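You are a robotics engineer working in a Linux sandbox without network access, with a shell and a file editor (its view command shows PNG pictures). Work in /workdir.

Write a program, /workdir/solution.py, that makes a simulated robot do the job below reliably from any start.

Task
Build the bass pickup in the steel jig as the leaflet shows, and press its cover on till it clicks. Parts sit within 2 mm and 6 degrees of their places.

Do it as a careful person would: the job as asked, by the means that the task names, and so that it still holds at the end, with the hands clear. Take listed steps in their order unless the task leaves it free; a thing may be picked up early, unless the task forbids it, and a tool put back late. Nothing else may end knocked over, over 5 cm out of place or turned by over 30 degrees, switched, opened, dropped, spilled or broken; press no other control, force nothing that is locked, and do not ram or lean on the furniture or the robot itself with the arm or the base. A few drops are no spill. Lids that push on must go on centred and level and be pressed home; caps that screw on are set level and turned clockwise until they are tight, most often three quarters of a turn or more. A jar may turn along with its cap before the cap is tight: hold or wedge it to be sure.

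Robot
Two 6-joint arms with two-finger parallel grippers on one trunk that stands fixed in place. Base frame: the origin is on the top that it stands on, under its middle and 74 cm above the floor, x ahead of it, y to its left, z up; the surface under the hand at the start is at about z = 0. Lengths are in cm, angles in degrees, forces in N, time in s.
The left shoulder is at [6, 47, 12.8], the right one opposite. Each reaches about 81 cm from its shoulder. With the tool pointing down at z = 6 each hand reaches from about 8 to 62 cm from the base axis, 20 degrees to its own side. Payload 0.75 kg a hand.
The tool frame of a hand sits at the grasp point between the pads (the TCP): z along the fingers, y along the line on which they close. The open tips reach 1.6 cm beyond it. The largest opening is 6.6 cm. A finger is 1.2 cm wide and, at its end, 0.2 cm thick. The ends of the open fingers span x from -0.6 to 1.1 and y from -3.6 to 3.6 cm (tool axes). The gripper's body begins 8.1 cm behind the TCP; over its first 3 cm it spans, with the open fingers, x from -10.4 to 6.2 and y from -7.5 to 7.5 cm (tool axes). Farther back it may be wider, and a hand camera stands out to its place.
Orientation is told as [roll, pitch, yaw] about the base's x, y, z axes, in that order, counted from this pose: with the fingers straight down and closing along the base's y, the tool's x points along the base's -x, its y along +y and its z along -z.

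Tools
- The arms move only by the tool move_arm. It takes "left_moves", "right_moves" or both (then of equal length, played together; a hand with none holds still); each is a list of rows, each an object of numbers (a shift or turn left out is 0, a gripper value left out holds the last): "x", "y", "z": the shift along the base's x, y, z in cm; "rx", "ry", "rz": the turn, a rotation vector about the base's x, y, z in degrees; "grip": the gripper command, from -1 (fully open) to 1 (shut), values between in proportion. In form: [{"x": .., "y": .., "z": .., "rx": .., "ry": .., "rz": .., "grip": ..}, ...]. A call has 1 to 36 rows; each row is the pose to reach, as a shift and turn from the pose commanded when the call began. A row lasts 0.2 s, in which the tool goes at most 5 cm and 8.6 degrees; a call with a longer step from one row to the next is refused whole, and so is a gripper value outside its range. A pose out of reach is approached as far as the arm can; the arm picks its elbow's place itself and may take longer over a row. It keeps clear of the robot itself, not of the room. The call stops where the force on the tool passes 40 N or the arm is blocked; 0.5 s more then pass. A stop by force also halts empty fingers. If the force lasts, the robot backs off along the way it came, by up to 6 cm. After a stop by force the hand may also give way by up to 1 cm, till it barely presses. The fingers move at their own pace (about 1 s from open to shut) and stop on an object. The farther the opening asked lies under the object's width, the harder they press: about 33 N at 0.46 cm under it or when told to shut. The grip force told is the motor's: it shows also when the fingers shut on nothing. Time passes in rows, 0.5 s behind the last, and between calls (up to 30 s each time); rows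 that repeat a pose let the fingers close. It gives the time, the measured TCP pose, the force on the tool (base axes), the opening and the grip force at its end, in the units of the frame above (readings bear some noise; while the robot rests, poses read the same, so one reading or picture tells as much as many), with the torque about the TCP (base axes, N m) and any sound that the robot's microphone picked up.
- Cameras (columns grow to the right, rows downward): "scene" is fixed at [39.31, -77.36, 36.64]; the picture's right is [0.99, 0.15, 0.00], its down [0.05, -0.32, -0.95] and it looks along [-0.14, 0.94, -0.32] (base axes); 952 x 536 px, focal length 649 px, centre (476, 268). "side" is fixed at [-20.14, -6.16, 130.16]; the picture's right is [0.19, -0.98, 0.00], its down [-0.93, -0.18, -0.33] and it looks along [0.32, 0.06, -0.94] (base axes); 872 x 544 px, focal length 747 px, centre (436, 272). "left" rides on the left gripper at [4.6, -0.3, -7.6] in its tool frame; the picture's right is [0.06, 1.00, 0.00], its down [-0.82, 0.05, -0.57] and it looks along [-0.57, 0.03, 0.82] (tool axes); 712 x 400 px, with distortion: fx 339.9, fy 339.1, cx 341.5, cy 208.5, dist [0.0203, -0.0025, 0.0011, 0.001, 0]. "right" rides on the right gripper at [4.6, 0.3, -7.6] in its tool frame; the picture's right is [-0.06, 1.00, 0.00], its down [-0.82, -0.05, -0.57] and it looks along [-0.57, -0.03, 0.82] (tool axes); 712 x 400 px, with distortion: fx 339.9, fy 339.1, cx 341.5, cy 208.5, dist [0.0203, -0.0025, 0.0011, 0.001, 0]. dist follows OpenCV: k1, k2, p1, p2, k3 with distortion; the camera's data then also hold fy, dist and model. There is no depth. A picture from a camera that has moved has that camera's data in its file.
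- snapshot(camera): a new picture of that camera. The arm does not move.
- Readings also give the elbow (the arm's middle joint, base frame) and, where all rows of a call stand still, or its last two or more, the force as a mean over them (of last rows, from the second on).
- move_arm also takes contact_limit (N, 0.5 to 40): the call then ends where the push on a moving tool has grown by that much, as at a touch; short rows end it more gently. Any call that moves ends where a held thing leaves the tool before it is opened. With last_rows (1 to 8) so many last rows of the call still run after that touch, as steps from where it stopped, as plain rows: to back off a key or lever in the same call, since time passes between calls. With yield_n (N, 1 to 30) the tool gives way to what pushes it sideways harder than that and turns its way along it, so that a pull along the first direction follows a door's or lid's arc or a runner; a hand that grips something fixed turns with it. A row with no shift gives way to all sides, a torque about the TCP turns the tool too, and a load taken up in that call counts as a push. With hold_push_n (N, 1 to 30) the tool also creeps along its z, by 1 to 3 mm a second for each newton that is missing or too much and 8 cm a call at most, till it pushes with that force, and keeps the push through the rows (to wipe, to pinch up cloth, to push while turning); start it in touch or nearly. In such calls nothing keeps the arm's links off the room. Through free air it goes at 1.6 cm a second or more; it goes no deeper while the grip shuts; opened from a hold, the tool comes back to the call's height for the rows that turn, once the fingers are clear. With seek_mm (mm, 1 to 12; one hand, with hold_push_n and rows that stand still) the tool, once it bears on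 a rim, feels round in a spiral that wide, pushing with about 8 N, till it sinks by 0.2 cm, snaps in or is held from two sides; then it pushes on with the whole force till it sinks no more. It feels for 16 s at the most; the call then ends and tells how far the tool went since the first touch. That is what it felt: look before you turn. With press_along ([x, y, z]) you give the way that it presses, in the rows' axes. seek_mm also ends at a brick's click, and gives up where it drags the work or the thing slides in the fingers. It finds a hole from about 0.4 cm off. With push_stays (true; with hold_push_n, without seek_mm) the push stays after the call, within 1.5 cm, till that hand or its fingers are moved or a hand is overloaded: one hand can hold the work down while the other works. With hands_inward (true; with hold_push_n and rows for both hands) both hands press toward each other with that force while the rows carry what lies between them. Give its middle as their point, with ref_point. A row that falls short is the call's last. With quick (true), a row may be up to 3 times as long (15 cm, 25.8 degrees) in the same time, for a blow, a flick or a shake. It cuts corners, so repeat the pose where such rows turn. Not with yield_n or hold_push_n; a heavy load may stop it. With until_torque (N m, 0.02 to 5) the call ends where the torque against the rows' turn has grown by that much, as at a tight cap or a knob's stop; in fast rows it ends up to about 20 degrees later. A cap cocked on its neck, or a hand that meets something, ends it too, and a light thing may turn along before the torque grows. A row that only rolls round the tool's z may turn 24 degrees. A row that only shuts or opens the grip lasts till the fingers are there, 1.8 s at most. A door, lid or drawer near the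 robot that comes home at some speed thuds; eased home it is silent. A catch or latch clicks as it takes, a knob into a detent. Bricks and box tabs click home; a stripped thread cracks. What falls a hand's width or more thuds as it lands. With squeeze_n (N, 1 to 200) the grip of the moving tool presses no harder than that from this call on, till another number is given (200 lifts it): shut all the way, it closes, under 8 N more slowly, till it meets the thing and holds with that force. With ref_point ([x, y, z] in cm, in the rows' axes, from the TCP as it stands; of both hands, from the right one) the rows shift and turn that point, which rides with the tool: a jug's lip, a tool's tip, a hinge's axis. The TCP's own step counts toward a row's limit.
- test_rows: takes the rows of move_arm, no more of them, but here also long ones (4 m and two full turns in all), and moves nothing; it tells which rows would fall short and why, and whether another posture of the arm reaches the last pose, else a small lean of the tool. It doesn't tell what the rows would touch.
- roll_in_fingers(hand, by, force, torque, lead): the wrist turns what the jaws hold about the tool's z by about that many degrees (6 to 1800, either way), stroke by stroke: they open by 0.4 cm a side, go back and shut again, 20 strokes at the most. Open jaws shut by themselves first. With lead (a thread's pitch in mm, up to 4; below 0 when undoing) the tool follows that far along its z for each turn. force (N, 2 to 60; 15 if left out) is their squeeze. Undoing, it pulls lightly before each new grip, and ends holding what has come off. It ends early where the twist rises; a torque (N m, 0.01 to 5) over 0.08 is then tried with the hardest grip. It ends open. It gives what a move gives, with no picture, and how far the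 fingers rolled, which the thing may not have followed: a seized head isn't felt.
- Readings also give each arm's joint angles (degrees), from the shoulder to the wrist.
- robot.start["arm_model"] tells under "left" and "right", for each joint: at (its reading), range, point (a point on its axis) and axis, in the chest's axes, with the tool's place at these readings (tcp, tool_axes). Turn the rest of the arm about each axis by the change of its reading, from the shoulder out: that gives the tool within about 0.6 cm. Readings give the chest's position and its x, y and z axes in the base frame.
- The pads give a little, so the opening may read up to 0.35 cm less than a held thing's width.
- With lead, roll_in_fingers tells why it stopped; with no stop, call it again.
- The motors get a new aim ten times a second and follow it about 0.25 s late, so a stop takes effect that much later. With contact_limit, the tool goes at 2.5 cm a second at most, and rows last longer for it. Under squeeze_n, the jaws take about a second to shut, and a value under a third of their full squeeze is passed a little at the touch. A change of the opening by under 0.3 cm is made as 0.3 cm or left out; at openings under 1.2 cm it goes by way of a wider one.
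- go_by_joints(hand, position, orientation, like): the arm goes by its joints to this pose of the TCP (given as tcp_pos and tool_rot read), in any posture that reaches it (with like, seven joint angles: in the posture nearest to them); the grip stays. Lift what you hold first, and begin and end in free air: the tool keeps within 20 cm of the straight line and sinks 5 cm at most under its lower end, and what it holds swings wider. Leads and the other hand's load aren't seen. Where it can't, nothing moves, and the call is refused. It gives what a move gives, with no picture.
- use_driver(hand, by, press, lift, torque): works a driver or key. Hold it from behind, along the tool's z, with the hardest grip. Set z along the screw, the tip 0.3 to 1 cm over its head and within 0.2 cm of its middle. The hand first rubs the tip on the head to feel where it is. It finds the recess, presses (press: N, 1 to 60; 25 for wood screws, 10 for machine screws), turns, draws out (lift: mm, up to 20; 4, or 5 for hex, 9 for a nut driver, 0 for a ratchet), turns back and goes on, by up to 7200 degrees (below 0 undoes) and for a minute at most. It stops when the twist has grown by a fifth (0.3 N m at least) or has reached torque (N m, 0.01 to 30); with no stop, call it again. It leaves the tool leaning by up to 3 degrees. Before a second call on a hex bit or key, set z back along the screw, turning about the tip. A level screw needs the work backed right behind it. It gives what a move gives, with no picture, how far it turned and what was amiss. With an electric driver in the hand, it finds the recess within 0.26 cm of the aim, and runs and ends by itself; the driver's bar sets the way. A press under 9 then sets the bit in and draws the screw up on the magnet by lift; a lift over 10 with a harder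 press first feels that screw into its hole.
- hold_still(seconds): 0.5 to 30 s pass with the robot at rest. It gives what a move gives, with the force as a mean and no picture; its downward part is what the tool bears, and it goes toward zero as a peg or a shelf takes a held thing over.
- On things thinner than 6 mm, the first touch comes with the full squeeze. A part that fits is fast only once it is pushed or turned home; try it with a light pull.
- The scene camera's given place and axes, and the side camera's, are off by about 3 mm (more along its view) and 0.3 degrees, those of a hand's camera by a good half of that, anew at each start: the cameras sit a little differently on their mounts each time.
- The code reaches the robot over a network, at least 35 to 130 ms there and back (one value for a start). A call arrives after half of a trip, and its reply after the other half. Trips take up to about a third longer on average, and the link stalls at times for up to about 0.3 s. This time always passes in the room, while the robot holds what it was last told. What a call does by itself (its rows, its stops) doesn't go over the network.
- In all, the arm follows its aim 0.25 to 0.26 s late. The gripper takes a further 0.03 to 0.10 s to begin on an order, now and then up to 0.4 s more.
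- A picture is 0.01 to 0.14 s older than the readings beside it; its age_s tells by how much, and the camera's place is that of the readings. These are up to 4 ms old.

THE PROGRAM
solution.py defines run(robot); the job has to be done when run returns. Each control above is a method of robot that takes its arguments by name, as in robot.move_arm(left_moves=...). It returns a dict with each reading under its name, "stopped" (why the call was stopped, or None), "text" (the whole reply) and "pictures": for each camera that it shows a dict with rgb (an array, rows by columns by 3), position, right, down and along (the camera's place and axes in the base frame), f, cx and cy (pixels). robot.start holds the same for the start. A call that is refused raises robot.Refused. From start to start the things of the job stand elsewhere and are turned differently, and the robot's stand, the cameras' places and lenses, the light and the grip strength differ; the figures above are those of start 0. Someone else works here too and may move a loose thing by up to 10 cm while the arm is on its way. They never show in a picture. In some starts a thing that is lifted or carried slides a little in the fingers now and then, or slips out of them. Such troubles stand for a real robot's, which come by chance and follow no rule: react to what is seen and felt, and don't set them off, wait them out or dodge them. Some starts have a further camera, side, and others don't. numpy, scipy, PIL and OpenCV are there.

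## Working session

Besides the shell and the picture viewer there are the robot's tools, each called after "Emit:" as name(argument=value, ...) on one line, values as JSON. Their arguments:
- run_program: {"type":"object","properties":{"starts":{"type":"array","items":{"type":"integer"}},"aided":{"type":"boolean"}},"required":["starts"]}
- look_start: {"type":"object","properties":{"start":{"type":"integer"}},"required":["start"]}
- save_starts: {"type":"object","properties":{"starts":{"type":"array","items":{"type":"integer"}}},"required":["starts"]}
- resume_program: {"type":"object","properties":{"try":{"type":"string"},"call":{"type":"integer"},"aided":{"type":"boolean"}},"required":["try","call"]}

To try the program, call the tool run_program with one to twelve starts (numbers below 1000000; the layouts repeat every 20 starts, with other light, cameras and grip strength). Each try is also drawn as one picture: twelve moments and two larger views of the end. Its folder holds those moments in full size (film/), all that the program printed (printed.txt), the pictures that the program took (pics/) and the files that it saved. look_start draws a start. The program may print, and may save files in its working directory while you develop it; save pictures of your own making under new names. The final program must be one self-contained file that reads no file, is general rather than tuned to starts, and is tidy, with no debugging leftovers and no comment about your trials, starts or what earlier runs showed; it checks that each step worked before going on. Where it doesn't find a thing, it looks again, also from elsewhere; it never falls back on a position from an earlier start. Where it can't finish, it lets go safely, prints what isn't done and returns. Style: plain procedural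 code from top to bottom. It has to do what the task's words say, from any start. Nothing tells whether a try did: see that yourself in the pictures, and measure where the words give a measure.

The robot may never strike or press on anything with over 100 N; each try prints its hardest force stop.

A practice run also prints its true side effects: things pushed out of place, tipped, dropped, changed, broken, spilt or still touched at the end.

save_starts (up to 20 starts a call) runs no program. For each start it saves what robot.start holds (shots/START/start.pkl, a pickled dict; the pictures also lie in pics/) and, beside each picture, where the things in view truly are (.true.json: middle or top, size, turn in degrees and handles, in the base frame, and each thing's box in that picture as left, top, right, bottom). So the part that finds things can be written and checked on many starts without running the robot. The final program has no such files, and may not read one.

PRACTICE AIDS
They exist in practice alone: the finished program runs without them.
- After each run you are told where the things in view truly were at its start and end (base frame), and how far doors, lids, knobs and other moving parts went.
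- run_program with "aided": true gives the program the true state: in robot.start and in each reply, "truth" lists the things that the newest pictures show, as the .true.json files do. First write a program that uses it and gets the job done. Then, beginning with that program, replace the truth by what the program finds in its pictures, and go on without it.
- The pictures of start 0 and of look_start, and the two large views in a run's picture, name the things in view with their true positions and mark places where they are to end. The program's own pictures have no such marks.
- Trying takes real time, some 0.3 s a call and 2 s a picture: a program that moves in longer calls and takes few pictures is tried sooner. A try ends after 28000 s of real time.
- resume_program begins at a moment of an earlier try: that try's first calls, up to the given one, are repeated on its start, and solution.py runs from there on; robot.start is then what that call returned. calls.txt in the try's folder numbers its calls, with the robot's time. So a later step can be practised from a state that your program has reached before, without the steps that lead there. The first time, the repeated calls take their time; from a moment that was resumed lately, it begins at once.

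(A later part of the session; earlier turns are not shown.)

```bash
cd /workdir; ls; wc -l parts/*; cat parts/p1_geometry.py parts/p2_motion.py
```

```text
__pycache__
ba.py
build.py
dbg.py
dev.py
e1.py
e2.py
e3.py
e4.py
ed.py
ev.py
exp1.py
harness.py
kin.py
kin0.py
lf.sh
lg.py
models.py
mont.py
mot.py
parts
parts_c5
parts_old
pics
plot.py
prog.py
runs
shots
solution.py
start0
sv.py
t1.py
t10.py
t11.py
t12.py
t13.py
t14.py
t15.py
t16.py
t17.py
t18.py
t19.py
t2.py
t20.py
t21.py
t22.py
t23.py
t24.py
t25.py
t26.py
t27.py
t28.py
t29.py
t3.py
t30.py
t31.py
t32.py
t33.py
t34.py
t35.py
t36.py
t37.py
t38.py
t39.py
t4.py
t40.py
t41.py
t42.py
t43.py
t44.py
t45.py
t46.py
t47.py
t48.py
t49.py
t5.py
t50.py
t51.py
t52.py
t6.py
t7.py
t8.py
t9.py
tmp
vis.py
  185 parts/p1_geometry.py
  172 parts/p2_motion.py
  307 parts/p3_vision.py
  275 parts/p4_finder.py
  233 parts/p5_planning.py
   97 parts/p6_survey.py
  505 parts/p7_build.py
 1774 total
"""Builds the bass pickup in its jig: base plate, two bars, two coils, eight poles, cover.

Lengths are in cm. A pose is a 4 x 4 matrix. A part's frame sits in the middle of its
underside, with x along its length and z up.
"""
import cv2
import numpy as np
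from scipy.spatial.transform import Rotation

SIDE = {"left": 1, "right": -1}
TOOL_DOWN = np.diag([-1.0, 1.0, -1.0, 1.0])
UPPER_ARM, FOREARM, HAND, ELBOW_SET = 30.594, 30.0, 20.0, 11.31

state = {}
arms = {}


class Trouble(Exception):
    """A step did not go as planned."""


# ---------------------------------------------------------------- poses

def turn(axis, degrees):
    """Poses turned about axis 0, 1 or 2."""
    angle = np.radians(degrees)
    pose = np.tile(np.eye(4), np.shape(angle) + (1, 1))
    i, j = (axis + 1) % 3, (axis + 2) % 3
    pose[..., i, i] = pose[..., j, j] = np.cos(angle)
    pose[..., j, i] = np.sin(angle)
    pose[..., i, j] = -np.sin(angle)
    return pose


def shift(x=0.0, y=0.0, z=0.0):
    offset = np.stack(np.broadcast_arrays(x, y, z), -1)
    pose = np.tile(np.eye(4), offset.shape[:-1] + (1, 1))
    pose[..., :3, 3] = offset
    return pose


def invert(pose):
    return np.linalg.inv(pose)


def apply(pose, points):
    return np.asarray(points) @ np.swapaxes(pose[..., :3, :3], -1, -2) + pose[..., None, :3, 3]


def from_twist(twist):
    """The pose for a shift and a rotation vector (radians)."""
    pose = shift(*twist[:3])
    pose[:3, :3] = cv2.Rodrigues(np.array(twist[3:], float))[0]
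    return pose


def to_twist(pose):
    return np.concatenate([pose[..., :3, 3], Rotation.from_matrix(pose[..., :3, :3]).as_rotvec()], -1)


def heading(pose):
    return np.degrees(np.arctan2(pose[1, 0], pose[0, 0]))


def tilt(pose):
    return np.degrees(np.arccos(np.clip(pose[..., 2, 2], -1, 1)))


def unit(vector):
    return vector / (np.linalg.norm(vector, axis=-1, keepdims=True) + 1e-12)


def grid(*axes):
    return [a.ravel() for a in np.meshgrid(*axes, indexing="ij")]


# ---------------------------------------------------------------- arm model

def shoulder(hand):
    return shift(6, 47 * SIDE[hand], 12.8)


def forward(hand, q):
    """The tool pose that six joint angles give on an ideal arm."""
    q, sign = np.moveaxis(q, -1, 0), -SIDE[hand]
    return (shoulder(hand) @ turn(2, sign * q[0]) @ turn(1, q[1] + ELBOW_SET) @ shift(z=UPPER_ARM)
            @ turn(1, q[2] - ELBOW_SET) @ shift(z=FOREARM) @ turn(2, sign * q[3]) @ turn(1, q[4])
            @ turn(2, sign * q[5]) @ shift(z=HAND))


def backward(hand, tool):
    """The joint angles of an ideal arm for a tool pose."""
    x, y, z = np.moveaxis(tool[..., :3, 3] - HAND * tool[..., :3, 2] - shoulder(hand)[:3, 3], -1, 0)
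    bend = np.arccos(np.clip((x * x + y * y + z * z - UPPER_ARM ** 2 - FOREARM ** 2)
                             / (2 * UPPER_ARM * FOREARM), -1, 1))
    lean = np.arctan2(np.hypot(x, y), z) - np.arctan2(FOREARM * np.sin(bend), UPPER_ARM + FOREARM * np.cos(bend))
    waist, lean, bend = np.degrees([np.arctan2(y, x), lean, bend])
    wrist = turn(1, -lean - bend) @ turn(2, -waist) @ tool
    roll, spin = np.degrees([np.arctan2(wrist[..., 1, 2], wrist[..., 0, 2]),
                             np.arctan2(wrist[..., 2, 1], -wrist[..., 2, 0])])
    sign = -SIDE[hand]
    return np.stack([sign * waist, lean - ELBOW_SET, bend + ELBOW_SET, sign * roll, tilt(wrist), sign * spin], -1)


def weight_load(q):
    """How hard the arm's own weight loads the shoulder and the elbow (about 1 at work)."""
    elbow = np.sin(np.radians(q[..., 1] + q[..., 2]))
    return np.stack([0.92 * np.sin(np.radians(q[..., 1] + ELBOW_SET)) + 0.6 * elbow, elbow], -1)


# What is unknown about each arm, with its likely size: six joint offsets and the bending of
# two joints (degrees), then the twists of the arm's foot and of its camera.
ARM_DOUBT = np.array([2, 1, 1, 3, 2, 4, 0.5, 0.5,
                      0.15, 0.15, 0.15, 0.002, 0.002, 0.002,
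                      0.2, 0.2, 0.35, 0.004, 0.004, 0.004])


def joint_error(q, errors):
    error = errors[:6] + np.zeros_like(q)
    error[..., 1:3] += errors[6:8] * (weight_load(q) - 1)
    return error


def foot_error(hand, errors):
    return shoulder(hand) @ from_twist(errors[8:14]) @ invert(shoulder(hand))


def tool_pose(hand, q, errors=None):
    """Where the tool truly is when the joints read q."""
    errors = arms[hand]["errors"] if errors is None else errors
    return foot_error(hand, errors) @ forward(hand, q + joint_error(q, errors))


def joints_for(hand, tool):
    """What the joints read when the tool truly is at this pose."""
    errors = arms[hand]["errors"]
    q = backward(hand, invert(foot_error(hand, errors)) @ tool)
    return q - joint_error(q - errors[:6], errors)


def camera_mount(hand, errors=None):
    errors = arms[hand]["errors"] if errors is None else errors
    return arms[hand]["mount"] @ from_twist(errors[14:])


def camera_pose(view):
    return tool_pose(view["hand"], view["q"]) @ camera_mount(view["hand"])


def jig_pose(place=None):
    x, y, yaw = state["jig"] if place is None else place
    return shift(x, y) @ turn(2, yaw)


def sighting_misses(values):
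    """How far each sighting is, in its own doubt, from what a guess of the jig's place and the arms' errors gives."""
    misses = []
    for hand, errors in zip(SIDE, values[3:].reshape(2, -1)):
        to_camera = invert(camera_mount(hand, errors))
        for seen, weight in arms[hand]["finger sightings"]:
            misses.append(weight @ to_twist(invert(seen) @ to_camera))
        if arms[hand]["jig sightings"]:
            q, seen, weight = (np.array(column) for column in zip(*arms[hand]["jig sightings"]))
            expected = to_camera @ invert(tool_pose(hand, q, errors)) @ jig_pose(values[:3])
            misses.append((weight @ to_twist(invert(seen) @ expected)[..., None])[..., 0])
    return np.vstack(misses)


def calibrate():
    """Updates the jig's place and the errors of both arms, trusting a sighting the less the worse it fits."""
    values = np.concatenate([state["jig"]] + [arms[hand]["errors"] for hand in SIDE])
    scale = np.concatenate([[30, 30, 100], ARM_DOUBT, ARM_DOUBT])
    for _ in range(2):
        misses = sighting_misses(values).ravel()
        slope = np.array([sighting_misses(values + step).ravel() - misses for step in np.diag(scale * 1e-5)]) / 1e-5
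        astray, step = np.append([0, 0, 0], values[3:]) / scale, np.zeros(len(values))
        for _ in range(6):
            trust = np.repeat((1 + np.square(misses - step @ slope).reshape(-1, 6).sum(1) / 40) ** -0.5, 6)
            step = np.linalg.solve(slope * trust @ slope.T + np.eye(len(values)), slope * trust @ misses + astray)
        values = values - scale * step
    state["jig"] = values[:3]
    for hand, errors in zip(SIDE, values[3:].reshape(2, -1)):
        arms[hand]["errors"] = errors


# ---------------------------------------------------------------- motion

WIDEST = 6.6
JOINT_LOW = np.array([-65, -90, 24, -150, 12, -172])
JOINT_HIGH = np.array([76.4, 66, 170, 150, 123, 172])
FARTHEST_LOW, FARTHEST_HIGH = JOINT_LOW - 4, JOINT_HIGH + [0.4, 2, 4, 4, 2, 2]


def read_pose(hand):
    reply = state["reply"]
    pose = shift(*reply[hand + "_tcp_pos"])
    pose[:3, :3] = Rotation.from_euler("xyz", reply[hand + "_tool_rot"], degrees=True).as_matrix()
    return pose @ TOOL_DOWN


def read_joints(hand):
    return backward(hand, read_pose(hand))


def read_opening(hand):
    return state["reply"][hand + "_gripper_width"]


def tool_now(hand):
    return tool_pose(hand, read_joints(hand))


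def slack(q):
    """The command lead that just bears the arm's weight, and the further lead that friction takes up."""
    load = weight_load(q)[0]
    return np.array([0, -0.95 * load, -0.4, 0, 0, 0]), np.array([0.03, 0.45 + 0.5 * abs(load), 0.12, 0, 0, 0])


def as_row(start, pose):
    step = np.concatenate([pose[:3, 3] - start[:3, 3], np.degrees(to_twist(pose @ invert(start))[3:])])
    return dict(zip(("x", "y", "z", "rx", "ry", "rz"), map(float, step)))


def set_command(hand, q):
    """Commands the arm outright to q, close to where it stands, after which its commanded pose is known."""
    robot, pose = state["robot"], forward(hand, q)
    angles = Rotation.from_matrix((pose @ TOOL_DOWN)[:3, :3]).as_euler("xyz", degrees=True)
    try:
        state["reply"] = robot.go_by_joints(hand=hand, position=pose[:3, 3].tolist(), orientation=angles.tolist())
    except robot.Refused as refusal:
        print(refusal)
    arms[hand].update(command=q, lead=np.zeros(6), way=np.zeros(6))


def back_off(hand):
    """Lifts the hand a little after a call that left its commanded pose unknown."""
    state["reply"] = state["robot"].move_arm(**{hand + "_moves": [{"z": z} for z in (1.0, 2.5, 4.0, 4.0)]})
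    q = np.clip(read_joints(hand), JOINT_LOW, JOINT_HIGH - 1)
    set_command(hand, q + slack(q)[0])


def send(hand, commands, opening=None, **options):
    """Plays joint commands as rows of tool poses."""
    arm, poses = arms[hand], []
    start, last = forward(hand, arm["command"]), arm["command"]
    for command in commands:
        path = forward(hand, np.linspace(last, command, 13))
        step = np.linalg.norm(to_twist(invert(path[:-1]) @ path[1:]).reshape(-1, 2, 3), axis=2)
        count = int(12 * (step / [4.5, 0.125]).max()) + 1
        poses += list(forward(hand, np.linspace(last, command, count + 1)[1:]))
        last = command
    while poses:
        rows = []
        for pose in poses[:36]:
            row = as_row(start, pose)
            if np.linalg.norm([row["rx"], row["ry"], row["rz"]]) > 80:
                break
            rows.append(row if opening is None else dict(row, grip=float(1 - 2 * min(opening, WIDEST) / WIDEST)))
        reply = state["reply"] = state["robot"].move_arm(**{hand + "_moves": rows}, **options)
        start, poses = poses[len(rows) - 1], poses[len(rows):]
        if reply["stopped"] or "out of reach" in reply["text"] or \
                np.linalg.norm(read_pose(hand)[:3, 3] - start[:3, 3]) > 4:
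            arm["refused"].append(read_joints(hand))
            back_off(hand)
            raise Trouble("the %s arm was stopped: %s" % (hand, reply["stopped"] or "it fell short"))
    arm["command"] = last


def follow(hand, path, opening=None, learn=0.5):
    """Moves through joint readings, leading each joint by its sag and friction.

    The move ends with a small shake of the shoulder's command, which lets the joints come to
    rest close to their aim. What they still miss is added to the lead.
    """
    arm, last, commands = arms[hand], read_joints(hand), []
    for q in path:
        arm["way"] = np.where(abs(q - last) > 0.02, np.sign(q - last), arm["way"] * [1, 0, 1, 1, 1, 1])
        sag, friction = slack(q)
        way = arm["way"][1]
        lead = sag + arm["lead"] + arm["way"] * friction + [0, arm["shoulder lead"][way], 0, 0, 0, 0]
        if way and not commands:
            commands.append(last + lead)
        commands.append(q + lead)
        last = q
    rest, shake = commands[-1].copy(), np.array([0, 0.4, 0, 0, 0, 0])
    rest[1] = last[1] + sag[1]
    commands = commands + commands[-1:] if way else commands[:-1]
    send(hand, commands + [rest - shake, rest + shake, rest], opening)
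    miss = learn * np.clip(last - read_joints(hand), -0.5, 0.5)
    arm["lead"] = np.clip(arm["lead"] + miss * [1, 0, 1, 1, 1, 1], -0.8, 0.8)
    if way:
        arm["shoulder lead"][way] = np.clip(arm["shoulder lead"][way] + miss[1], -1, 1)


def reachable(q):
    return np.all((q > FARTHEST_LOW) & (q < FARTHEST_HIGH), -1)


def glide(hand, goal, opening=None, pace=1.5, learn=0.5):
    """Moves the tool along a straight line and slows down toward its end."""
    start = tool_now(hand)
    twist = to_twist(invert(start) @ goal)
    count = int(max(np.linalg.norm(twist[:3]) / pace, np.linalg.norm(twist[3:]) / 0.08)) + 2
    shares = 1 - (1 - np.arange(1, count + 1) / count) ** 1.6
    path = joints_for(hand, np.array([start @ from_twist(twist * share) for share in shares]))
    if not reachable(path[-1]):
        raise Trouble("the %s arm cannot reach there" % hand)
    follow(hand, np.clip(path, FARTHEST_LOW, FARTHEST_HIGH), opening, learn)


def settle(hand, goal, point, across, upright, tries=2):
    """Creeps until a point that rides with the tool is where the goal pose puts it.

    Small errors are left to the light joints, since the shoulder sticks. Returns the miss.
    """
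    point = np.append(point, 1)
    weight = np.array([1, 1, 0.6, 2, 2, 4])

    def gap(tools, tool):
        return np.concatenate([((tools - tool) @ point)[..., :3], to_twist(tools @ invert(tool))[..., 3:]], -1)

    for attempt in range(tries + 1):
        q = read_joints(hand)
        tool = tool_pose(hand, q)
        miss = gap(goal, tool)
        if attempt == tries or (np.hypot(*miss[:2]) + 3 * max(abs(miss[5]) - 0.004, 0) < across
                                and abs(miss[2]) < upright and np.hypot(*miss[3:5]) < 0.025):
            return miss
        slope = (gap(tool_pose(hand, q + 0.01 * np.eye(6)), tool) / 0.01 * weight).T
        step = np.linalg.solve(slope, miss * weight)
        if abs(step[1]) < 0.3:
            step = np.insert(np.linalg.lstsq(np.delete(slope, 1, 1), miss * weight, rcond=None)[0], 1, 0)
            step *= 0.6 if np.linalg.norm(miss[:3]) < 0.12 else 0.8
        step = np.clip(step, -3, 3)
        sag = slack(q)
        kept = arms[hand]["command"] - q - sag[0] - arms[hand]["way"] * sag[1]
        arms[hand]["lead"] = np.clip(kept * [1, 0, 1, 1, 1, 1], -0.8, 0.8)
        follow(hand, [np.minimum(q + step, FARTHEST_HIGH)], learn=0.5 if step[1] else 0)


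def set_opening(hand, opening, rows=4, **options):
    send(hand, [arms[hand]["command"]] * rows, opening, **options)


def wake(robot):
    state.clear()
    state.update(robot=robot, reply=robot.start, working="left", things=[], built=[], boards=[], offset=np.eye(4),
                 leaflet=(MAP_X[-1], MAP_Y[0], MAP_Y[-1]))
    for hand in SIDE:
        arms[hand] = {"errors": np.zeros(len(ARM_DOUBT)), "shoulder lead": {-1: -0.2, 0: 0.0, 1: -0.1},
                      "mount": invert(read_pose(hand)) @ picture_pose(robot.start["pictures"][hand]),
                      "finger sightings": [], "jig sightings": [], "refused": [], "table tone": np.array([-0.24, -0.2, 4.7])}
    for hand in SIDE:
        q = read_joints(hand)
        set_command(hand, q + slack(q)[0])
```

```bash
cd /workdir; cat parts/p7_build.py
```

```text
# ---------------------------------------------------------------- taking and putting down

def outline(kind, pose):
    return apply(pose, block_corners(np.array(block(0, 0, SIZE[kind][0] / 2, SIZE[kind][1] / 2, 0, SIZE[kind][2]))))


def holds(hand, kind):
    return -0.45 < read_opening(hand) - SIZE[kind][1] < 0.3


def turned_about(pose, pivot, axis, angles):
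    return pose @ shift(*pivot) @ turn(axis, np.array(angles)) @ shift(*-np.array(pivot))


def see_again(view, thing):
    """Finds a loose thing again in a close view. Returns how far it is from where it was taken to be."""
    kind, camera, before = thing["kind"], camera_pose(view), middle_of(thing)
    expected = invert(camera) @ thing["pose"]
    if "pole" in kind:
        matches = [match for seen, match in spot_poles(view, thing["pose"][2, 3])
                   if seen == kind and np.linalg.norm((match["pose"] - expected)[:3, 3]) < 1.6]
    else:
        top, lean = (0, 0, SIZE[kind][2]), thing.get("lean", 0.02 if kind == "bar" else 0.1)
        poses = turned_about(expected, top, 0, (0, -15, 15, -30, 30) if kind == "coil" else (0,))
        match = locate(view, MODELS[kind], poses, [0.5, 0.5, 0.35, lean, lean, 0.08], int(300 / expected[2, 3]), 2 * len(poses), top)
        matches = [match] if match["share"] > 0.55 and match["count"] > 0.3 * len(MODELS[kind]["edges"]) else []
    if not matches:
        return np.inf
    update(thing, camera @ matches[0]["pose"], spread_of(view, kind, matches[0]))
    return np.linalg.norm(middle_of(thing) - before)


def rest_on_level(thing):
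    """A pole's height is hard to see, but it rests either on the table or on a board."""
    height, spread = thing["pose"][2, 3], thing["spread"]
    if "pole" in thing["kind"] and height < BOARD + 0.6:
        gain = spread[:3, 2] / (spread[2, 2] + 0.1 ** 2)
        thing["pose"] = thing["pose"] @ shift(*gain * ((BOARD if height > BOARD / 2 else 0) - height))


def approach(thing, seat):
    """Goes to a thing and looks at it from closer and closer. Returns the hand, grasp and opening for it."""
    kept, sure = None, False
    for _ in range(7):
        hand, grasp, opening = plan_grasp(thing, seat, kept)
        tool = thing["pose"] @ grasp
        near = kept and kept[0] == hand and np.linalg.norm(to_twist(invert(kept[1]) @ tool) * [1, 1, 1, 5, 5, 5]) < 2.5
        if near and sure:
            return hand, grasp, opening
        cramped = room_at_foot(hand, joints_for(hand, tool[None]), WIDEST)[0] < 1
        if near:
            glide(hand, thing["pose"] @ shift(z=1.8) @ grasp, opening if cramped else max(opening, 3.4))
        else:
            take_turn(hand)
            if cramped:
                set_opening(hand, opening)
            travel(hand, shift(z=6) @ tool, opening if cramped else WIDEST)
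        view = look(hand)
        change = see_again(view, thing)
        if change > 2:
            break
        if near:
            rest_on_level(thing)
        else:
            notice([view], skip=thing)
        kept, sure = (hand, tool), near and change < 0.4
    forget(thing)
    look_about(middle_of(thing))
    raise Trouble("the %s is not where it was" % thing["kind"])


def pick_up(thing, seat):
    """Takes a thing. What is held is noted as the hand, the kind of part and the tool's pose in its frame."""
    kind = thing["kind"]
    hand, grasp, opening = approach(thing, seat)
    set_opening(hand, opening, 2)
    glide(hand, thing["pose"] @ shift(z=0.7) @ grasp)
    glide(hand, thing["pose"] @ grasp, pace=0.5)
    settle(hand, thing["pose"] @ grasp, PINCH, 0.12, 0.12, 3)
    reached = turn(2, np.degrees(np.arctan2(grasp[0, 1], grasp[1, 1]))) @ invert(thing["pose"]) @ tool_now(hand)
    spot, _, height = apply(reached, [PINCH])[0]
    forget(thing)
    state["held"] = hand, kind, viewpoint(spot, 0, height, np.degrees(np.arcsin(reached[2, 0]))) @ shift(*-PINCH)
    set_opening(hand, 0)
    if not holds(hand, kind):
        raise Trouble("the fingers missed the %s" % kind)


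def let_go(gap):
    hand, kind, _ = state.pop("held")
    set_opening(hand, min(max(SIZE[kind][1], read_opening(hand)) + gap, WIDEST))
    glide(hand, shift(z=3.5) @ tool_now(hand))


def put_down(later=None):
    """Sets what is held on a clear patch of the table, where it can be taken with a later hand and grasp."""
    hand, kind, grasp = state["held"]
    place = clear_place(hand, kind, grasp, later)
    travel(hand, shift(z=1.2) @ place @ grasp, load=outline(kind, invert(grasp)))
    glide(hand, shift(z=-0.05) @ place @ grasp, pace=0.35)
    settle(hand, place @ grasp, invert(grasp)[:3, 3], 0.3, 0.12)
    if not holds(hand, kind):
        raise Trouble("the %s slipped out of the fingers" % kind)
    let_go(0.8)
    state["things"].append({"kind": kind, "pose": place, "spread": np.diag([0.4, 0.4, 0.1, 0.02, 0.02, 0.1]) ** 2, "merit": 1})


def stand_up():
    """Stands a pole that was taken lying. If the hand could not lean far enough for that, lays it where it can."""
    hand, kind, grasp = state["held"]
    if tilt(grasp @ TOOL_DOWN) > STANDING_PITCH - 6:
        state["held"] = hand, "pole", shift(z=0.9) @ turn(1, -90) @ shift(z=-0.475) @ grasp
        put_down()
    else:
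        put_down((hand, grasp_pose(kind, 0, 0, STANDING_PITCH, 0)))


def choose(kind, seat):
    """The surest loose part of this kind that a hand can take. Looks over the table again while there is none."""
    for attempt in range(4):
        if attempt:
            state["things"] = [thing for thing in state["things"] if kind not in thing["kind"] or "lean" in thing]
            search(kind, attempt)
        for thing in sorted(loose(kind), key=lambda thing: ("lean" not in thing, thing["kind"] != kind, -thing["merit"])):
            try:
                plan_grasp(thing, seat)
                return thing
            except Trouble as trouble:
                print(trouble)
                for other in state["things"]:
                    if kind not in other["kind"] and np.linalg.norm(middle_of(other) - middle_of(thing)) < 6:
                        forget(other)
    return None


# ---------------------------------------------------------------- seeing the work

PLAY = shift(*grid([-0.12, 0, 0.12], [-0.12, 0, 0.12]))


def moved_model(shape, pose):
    edges = shape["edges"]
    corners = [apply(pose, block_corners(box)) for box in shape["blocks"]]
    return model([np.c_[apply(pose, edges[:, :3]), edges[:, 3:6] @ pose[:3, :3].T, edges[:, 6:]]],
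                 [[*points.min(0), *points.max(0)] for points in corners])


def work_model(names):
    """The edges of the jig or of built parts in the frame of the work, hidden by all that stands there."""
    shapes = {step: moved_model(MODELS[step[0]], seat_of(*step)) for step in state["built"]}
    shapes["jig"] = moved_model(MODELS["jig"], invert(state["offset"]))
    edges = np.vstack([shapes[name]["edges"] for name in names])
    return model([edges[edges[:, 2] > 1.95]], np.vstack([shape["blocks"] for shape in shapes.values()]), PLAY)


def is_clear(match):
    return match["count"] > 20 and match["share"] > 0.5


def note_offset(change, share=1.0):
    """Notes that the base plate sits a little differently in the jig than was thought."""
    pose = state["offset"] @ from_twist(to_twist(change) * share)
    state["offset"] = shift(*np.clip(pose[:2, 3], -0.17, 0.17)) @ turn(2, np.clip(heading(pose), -2, 2))


def see_work(view, kind, seat, pose):
    """The work's pose in the camera's frame, going by the part that bears a seat and leaving out the one at a pose."""
    view, built = without(view, [outline(kind, pose)], 5), state["built"]
    expected = invert(camera_pose(view)) @ work_pose()
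    shape, doubt = work_model(["jig"] + built), np.array([0.2, 0.2, 0.1, 0.006, 0.006, 0.01])
    whole = track(view, shape, [expected], doubt, 14)
    if not is_clear(whole):
        whole = max(whole, locate(view, shape, [expected], 3 * doubt, 44), key=merit)
    if whole["share"] < 0.35 or whole["count"] < 15:
        raise Trouble("the work in the jig cannot be made out")
    if not built:
        return whole["pose"]
    shape, doubt = work_model(built), [0.1, 0.1, 0.02, 0.002, 0.002, 0.012]
    parts = unslipped(view, shape, fit(view, shape, whole["pose"], doubt, reaches=(3, 2, 2)), doubt)
    if not is_clear(parts):
        return whole["pose"]
    jig = fit(view, work_model(["jig"]), whole["pose"], doubt)
    if is_clear(jig):
        note_offset(invert(jig["pose"]) @ parts["pose"], 0.5)
    bearers = [("coil", int(seat[1, 3] < 0))] if kind == "pole" else [step for step in built if step[0] != "bar"]
    bearer = fit(view, work_model(bearers), parts["pose"], [0.04, 0.04, 0.01, 0.001, 0.001, 0.006], reaches=(3, 2, 2))
    return (bearer if is_clear(bearer) else parts)["pose"]


def see_seated(view, kind, seat):
    """The pose of a part at or near its seat, in the seat's frame, or None if it does not show there."""
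    work = see_work(view, kind, seat, invert(camera_pose(view)) @ work_pose() @ seat)
    around = moved_model(work_model(["jig"]), invert(seat))["blocks"]
    shape = dict(MODELS[kind], blocks=np.vstack([MODELS[kind]["blocks"], around]))
    match = track(view, shape, [work @ seat], [0.3, 0.3, 0.3, 0.06, 0.06, 0.06], 20, (0, 0, SIZE[kind][2]))
    return invert(work @ seat) @ match["pose"] if match["share"] > 0.55 else None


def sits_well(kind, error):
    """Whether every end of a part is close to where it belongs."""
    ends = np.array([[x, y, 2] for x, y in ((1, 0), (-1, 0), (0, 1), (0, -1))]) * SIZE[kind] / 2
    miss = apply(error, ends) - ends
    sideways, upward = {"coil": (0.3, 0.42), "cover": (0.3, 0.55)}.get(kind, (0.2, 0.22))
    return abs(miss[:, :2]).max() < sideways and miss[:, 2].max() < upward


def holds_pole(view, seat):
    """Whether a hole in a coil shows the bright end of a pole rather than its dark depth. None if it is hidden."""
    pose = see_work(view, "pole", seat, invert(camera_pose(view)) @ work_pose() @ seat) @ seat
    lights = []
    for points in (np.vstack([edge_circle(0, 0, 1.8, radius, 12) for radius in (0.12, 0.28)]), edge_circle(0, 0, 1.4, 0.85, 24)):
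        pixels = project(view, apply(pose, points[:, :3]))
        free = is_free(view, pixels)
        if free.mean() < 0.7:
            return None
        x, y = np.round(pixels[free]).astype(int).T
        lights.append(view["image"][y, x].mean(1))
    return bool(np.percentile(lights[0], 30) > 0.7 * np.median(lights[1]))


def is_seated(view, kind, number):
    if kind == "pole":
        return holds_pole(view, seat_of(kind, number))
    error = see_seated(view, kind, seat_of(kind, number))
    return error is not None and sits_well(kind, error)


def review(kind):
    """Looks down on the work and, where two views agree, corrects the list of built parts of a kind."""
    doubted = [(kind, number) for number in range(NEEDED[kind]) if kind == "pole" or (kind, number) not in state["built"]]
    for aside in (-2, 2):
        views = look_at(state["jig"][0], state["jig"][1] + aside, 11)
        doubted = [step for step in doubted for view in views if is_seated(view, *step) == (step not in state["built"])]
        if not doubted:
            return
    state["built"] = [step for step in STEPS if (step in state["built"]) != (step in doubted)]


# ---------------------------------------------------------------- building

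# The heights over its seat at which a part has to pass something closely.
RIMS = {"plate": [0.25], "bar": [0.38], "coil": [0.75], "pole": [1.4], "cover": [2.2, 0.9]}
STEPS = [(kind, number) for kind in ("plate", "bar", "coil", "pole", "cover") for number in range(NEEDED[kind])]


def see_pole_top(view):
    """The fit of the held pole's top, and how far that has moved between the fingers."""
    hand, _, grasp = state["held"]
    expected, view = invert(grasp @ camera_mount(hand)), dict(view, free=np.ones_like(view["free"]))
    match = max((fit(view, POLE_TOP, expected @ step, [0.04, 0.02, 0.01, 0.002, 0.002, 0.002], (0, 0, 1.8), (2, 2))
                 for step in shift(np.arange(-0.48, 0.49, 0.06))), key=merit)
    return match, (invert(expected) @ match["pose"])[0, 3]


def see_held(view, leeway):
    """Measures anew how the held part sits in the fingers. A pole whose top moved beyond the leeway has pivoted."""
    hand, kind, grasp = state["held"]
    pinch, mount = apply(grasp, [PINCH])[0], camera_mount(hand)
    expected = invert(grasp @ mount)
    if kind == "pole":
        match, moved = see_pole_top(view)
        if abs(moved) > leeway:
            pitches = np.degrees(np.arcsin(np.clip(moved / (1.8 - pinch[2]), -0.6, 0.6))) * np.array([0.7, 1, 1.35])
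            slid = fit(view, HELD_POLE, match["pose"], [0.04, 0.02, 0.04, 0.005, 0.01, 0.005], pinch)
            pivoted = max((fit(view, HELD_POLE, pose, [0.03, 0.02, 0.04, 0.005, 0.08, 0.005], pinch)
                           for pose in turned_about(expected, pinch, 1, pitches)), key=merit)
            match = slid if merit(slid) > 1.15 * merit(pivoted) else pivoted
    else:
        match = track(view, MODELS[kind], turned_about(expected, pinch, 1, (0, -7, 7, -14, 14)),
                      [0.25, 0.05, 0.15, 0.05, 0.06, 0.03], 20, pinch)
    if match["share"] < 0.45:
        raise Trouble("the %s cannot be made out in the fingers" % kind)
    state["held"] = hand, kind, invert(mount @ match["pose"])


def take_aim(seat, leeway=None):
    """Looks at the held part and its seat. Returns the seat's pose and the part's miss, sideways and upward.

    A pole is measured anew only if a leeway is given. Otherwise its miss is endless if it has moved in the fingers.
    """
    hand, kind, _ = state["held"]
    view = look(hand)
    if not holds(hand, kind):
        raise Trouble("the %s slipped out of the fingers" % kind)
    if kind != "pole" or leeway:
        see_held(view, leeway)
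    part = invert(state["held"][2] @ camera_mount(hand))
    aim = see_work(view, kind, seat, part) @ seat
    miss = to_twist(invert(aim) @ part)
    sideways = np.hypot(*miss[:2]) + abs(miss[5]) * max(SIZE[kind][0] - 1, 0) / 2
    if kind == "pole" and not leeway and abs(see_pole_top(view)[1]) > 0.08:
        sideways = np.inf
    return camera_pose(view) @ aim, sideways, miss[2]


def release_height(seat):
    """How far over its seat the held part is when the opening fingers just have room."""
    _, kind, grasp = state["held"]
    lifts = np.arange(0, 1.1, 0.04)
    free = room_around(shift(z=lifts) @ work_pose() @ seat @ grasp, SIZE[kind][1] + GAP_TO_LET_GO) > 0.1
    if not free.any() or lifts[np.argmax(free)] > RIMS[kind][-1] + 0.15:
        raise Trouble("the %s is held so that the fingers have no room" % kind)
    return lifts[np.argmax(free)]


def first_stop(seat):
    """The tool's pose for a first look: over the seat or, for a pole, with the jig's bright steel behind it."""
    hand, kind, grasp = state["held"]
    part = shift(z=RIMS[kind][0] + 1.2) @ seat
    if kind == "pole":
        middle, eye = part[:3, 3] + [0, 0, 0.9], (part @ grasp @ camera_mount(hand))[:3, 3]
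        behind = eye + (middle - eye) * (eye[2] - 2) / (eye[2] - middle[2])
        aside = shift(y=np.sign(seat[1, 3]) * 3.5 - behind[1]) @ part
        if reachable(joints_for(hand, work_pose() @ aside @ grasp)):
            part = aside
    return work_pose() @ part @ grasp


def lower(seat, aim, rim):
    """Lowers the held part. Returns its height once it is past a rim or would drop past it, and None if it catches."""
    hand, kind, grasp = state["held"]
    depth = max(release_height(seat), rim - 0.55)
    glide(hand, shift(z=depth) @ aim @ grasp, pace=0.3, learn=0)
    for step in range(3):
        aim, sideways, height = take_aim(seat)
        grasp = state["held"][2]
        if (height < rim - 0.27 and sideways < 0.22) or \
                (depth > rim - 0.45 and height < rim + 0.1 and sideways < 0.08 + 0.015 * step):
            return height
        if step == 2 or sideways > (0.14 if kind == "pole" else 0.35):
            break
        if kind != "pole" and sideways > 0.08:
            settle(hand, shift(z=height) @ aim @ grasp, invert(grasp)[:3, 3], 0.04, 1, 1)
        if height > depth + 0.2 and (kind == "pole" or sideways < 0.08 or height > rim + 0.1):
            glide(hand, shift(z=depth - height) @ tool_now(hand), pace=0.3, learn=0)
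    glide(hand, shift(z=max(rim + 0.7 - height, 0.3)) @ tool_now(hand), pace=0.6)
    return None


def pass_rim(seat, rim):
    """Lines the held part up by what the camera shows and lowers it past a rim. Returns its height then."""
    hand, kind, _ = state["held"]
    for attempt in range(5):
        if attempt and kind == "pole":
            glide(hand, first_stop(seat))
        aim, sideways, height = take_aim(seat, 0.05 if attempt else 0.2)
        for step in range(3):
            if sideways == np.inf or (sideways < 0.08 + 0.02 * step and height < rim + 0.6):
                break
            grasp = state["held"][2]
            hover = shift(z=rim + 0.35) @ aim @ grasp
            if sideways > 0.3 or height > rim + 0.6:
                glide(hand, hover, pace=0.5)
            settle(hand, hover, invert(grasp)[:3, 3], 0.06, 0.22)
            aim, sideways, height = take_aim(seat)
        if sideways > 0.25:
            glide(hand, shift(z=0.5) @ tool_now(hand))
            continue
        height = lower(seat, aim, rim)
        if height is not None:
            return height
    raise Trouble("the %s does not go into its seat" % kind)


def insert(seat):
    """Carries the held part to its seat, lowers it in and lets go."""
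    hand, kind, grasp = state["held"]
    seat = seat @ plan_placing(hand, kind, grasp, work_pose() @ seat)[1]
    travel(hand, first_stop(seat), load=outline(kind, invert(grasp)))
    for rim in RIMS[kind]:
        height = pass_rim(seat, rim)
    lift = release_height(seat)
    if lift + 0.2 < height < rim - 0.27 and kind != "cover":
        glide(hand, shift(z=lift - height) @ tool_now(hand), pace=0.35, learn=0)
    let_go(GAP_TO_LET_GO)


def look_for_lost(kind, place):
    if np.linalg.norm(place[:2] - state["jig"][:2]) < 12:
        review(kind)
    look_about(place)


def inspect(kind, number):
    """Checks the part that was just let go. One that sits badly is listed as a loose thing again."""
    hand, seat = state["working"], seat_of(kind, number)
    set_opening(hand, WIDEST)
    view = look(hand)
    error = (np.eye(4) if holds_pole(view, seat) else None) if kind == "pole" else see_seated(view, kind, seat)
    if error is None:
        look_for_lost(kind, (work_pose() @ seat)[:3, 3])
        raise Trouble("the %s does not show in its seat" % kind)
    if not sits_well(kind, error):
        state["things"].append({"kind": kind, "pose": work_pose() @ seat @ error, "merit": 1, "lean": 0.1,
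                                "spread": np.diag([0.2, 0.2, 0.2, 0.1, 0.1, 0.05]) ** 2})
        raise Trouble("the %s sits badly" % kind)
    if kind == "plate":
        note_offset(error)
    state["built"].append((kind, number))
    if kind == "pole" and not missing(kind):
        review(kind)


def free_hand():
    """After some trouble: puts down what is still held, or looks for what was lost."""
    if "held" in state:
        hand, kind, _ = state["held"]
        if holds(hand, kind):
            put_down()
        else:
            place = tool_now(hand)[:3, 3]
            let_go(GAP_TO_TAKE)
            look_for_lost(kind.split()[-1], place)


def steps_left():
    return [step for step in STEPS if step not in state["built"]]


def fit_part(kind, number):
    """Takes a loose part of this kind and puts it in its seat, or first where it is better to take.

    Returns whether there was such a part.
    """
    seat = work_pose() @ seat_of(kind, number)
    thing = choose(kind, seat)
    if thing is None:
        return False
    pick_up(thing, seat)
    ways = ways_to_hold(kind, seat)
    if thing["kind"] == "lying pole":
        stand_up()
    elif plan_placing(*state["held"], seat)[0] > min(placing for _, placing in ways.values()) + DETOUR + 1:
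        hand, spot, pitch = min(ways, key=lambda way: sum(ways[way]))
        put_down((hand, grasp_pose(kind, 0, spot, pitch, 0)))
    else:
        insert(seat_of(kind, number))
        inspect(kind, number)
    return True


def build():
    """Fits the parts in their order, and goes on after troubles for as long as the work gains ground."""
    most, rounds = 0, 0
    while rounds < 12:
        try:
            free_hand()
            if not steps_left() or not fit_part(*steps_left()[0]):
                return
        except Trouble as trouble:
            print(trouble)
        rounds = 0 if len(state["built"]) > most else rounds + 1
        most = max(most, len(state["built"]))


def press_cover():
    """Presses on the middle of the cover with the shut fingertips. Returns whether it clicked."""
    seat = work_pose() @ seat_of("cover", 0)
    spin, pitch = grid([0, 180, 90, 270], [0, -8, 8, -16, 16, -24, 24])
    presses = shift(z=SIZE["cover"][2]) @ turn(2, spin) @ turn(1, pitch) @ TOOL_DOWN @ shift(*-PINCH)
    tools = seat @ presses
    cost = (pitch / 12) ** 2 + 0.5 * (spin % 180 > 0) + crowding_cost(room_around(shift(z=1) @ tools, 0))
    costs = {hand: cost + posture_cost(hand, tools) + 0.4 * (hand != state["working"]) for hand in SIDE}
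    hand = min(costs, key=lambda hand: costs[hand].min())
    best = costs[hand].argmin()
    take_turn(hand)
    for force in (22, 26, 30):
        travel(hand, shift(z=3) @ tools[best], WIDEST)
        view = look(hand)
        cover = track(view, MODELS["cover"], [invert(camera_pose(view)) @ seat], [0.3, 0.3, 0.3, 0.03, 0.03, 0.03], 20)
        set_opening(hand, 0)
        glide(hand, shift(z=0.1) @ camera_pose(view) @ cover["pose"] @ presses[best], pace=0.6)
        state["reply"] = state["robot"].move_arm(**{hand + "_moves": [{"z": 0}] * 20}, hold_push_n=force)
        sound = str(state["reply"].get("heard"))
        back_off(hand)
        if "snap" in sound or "click" in sound:
            return True
    return False


def withdraw():
    """Leaves the hands empty and clear of the work."""
    for _ in range(4):
        try:
            free_hand()
            park(state["working"])
            return
        except Trouble as trouble:
            print(trouble)


def run(robot):
    wake(robot)
    try:
        survey()
        build()
        if not steps_left() and press_cover():
            state["clicked"] = True
    except Trouble as trouble:
        print(trouble)
    withdraw()
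    if state.get("clicked"):
        print("The pickup is built and its cover has clicked home.")
    else:
        print("Not done:", *("%s %d," % (kind, number + 1) for kind, number in steps_left()), "pressing the cover home.")
```

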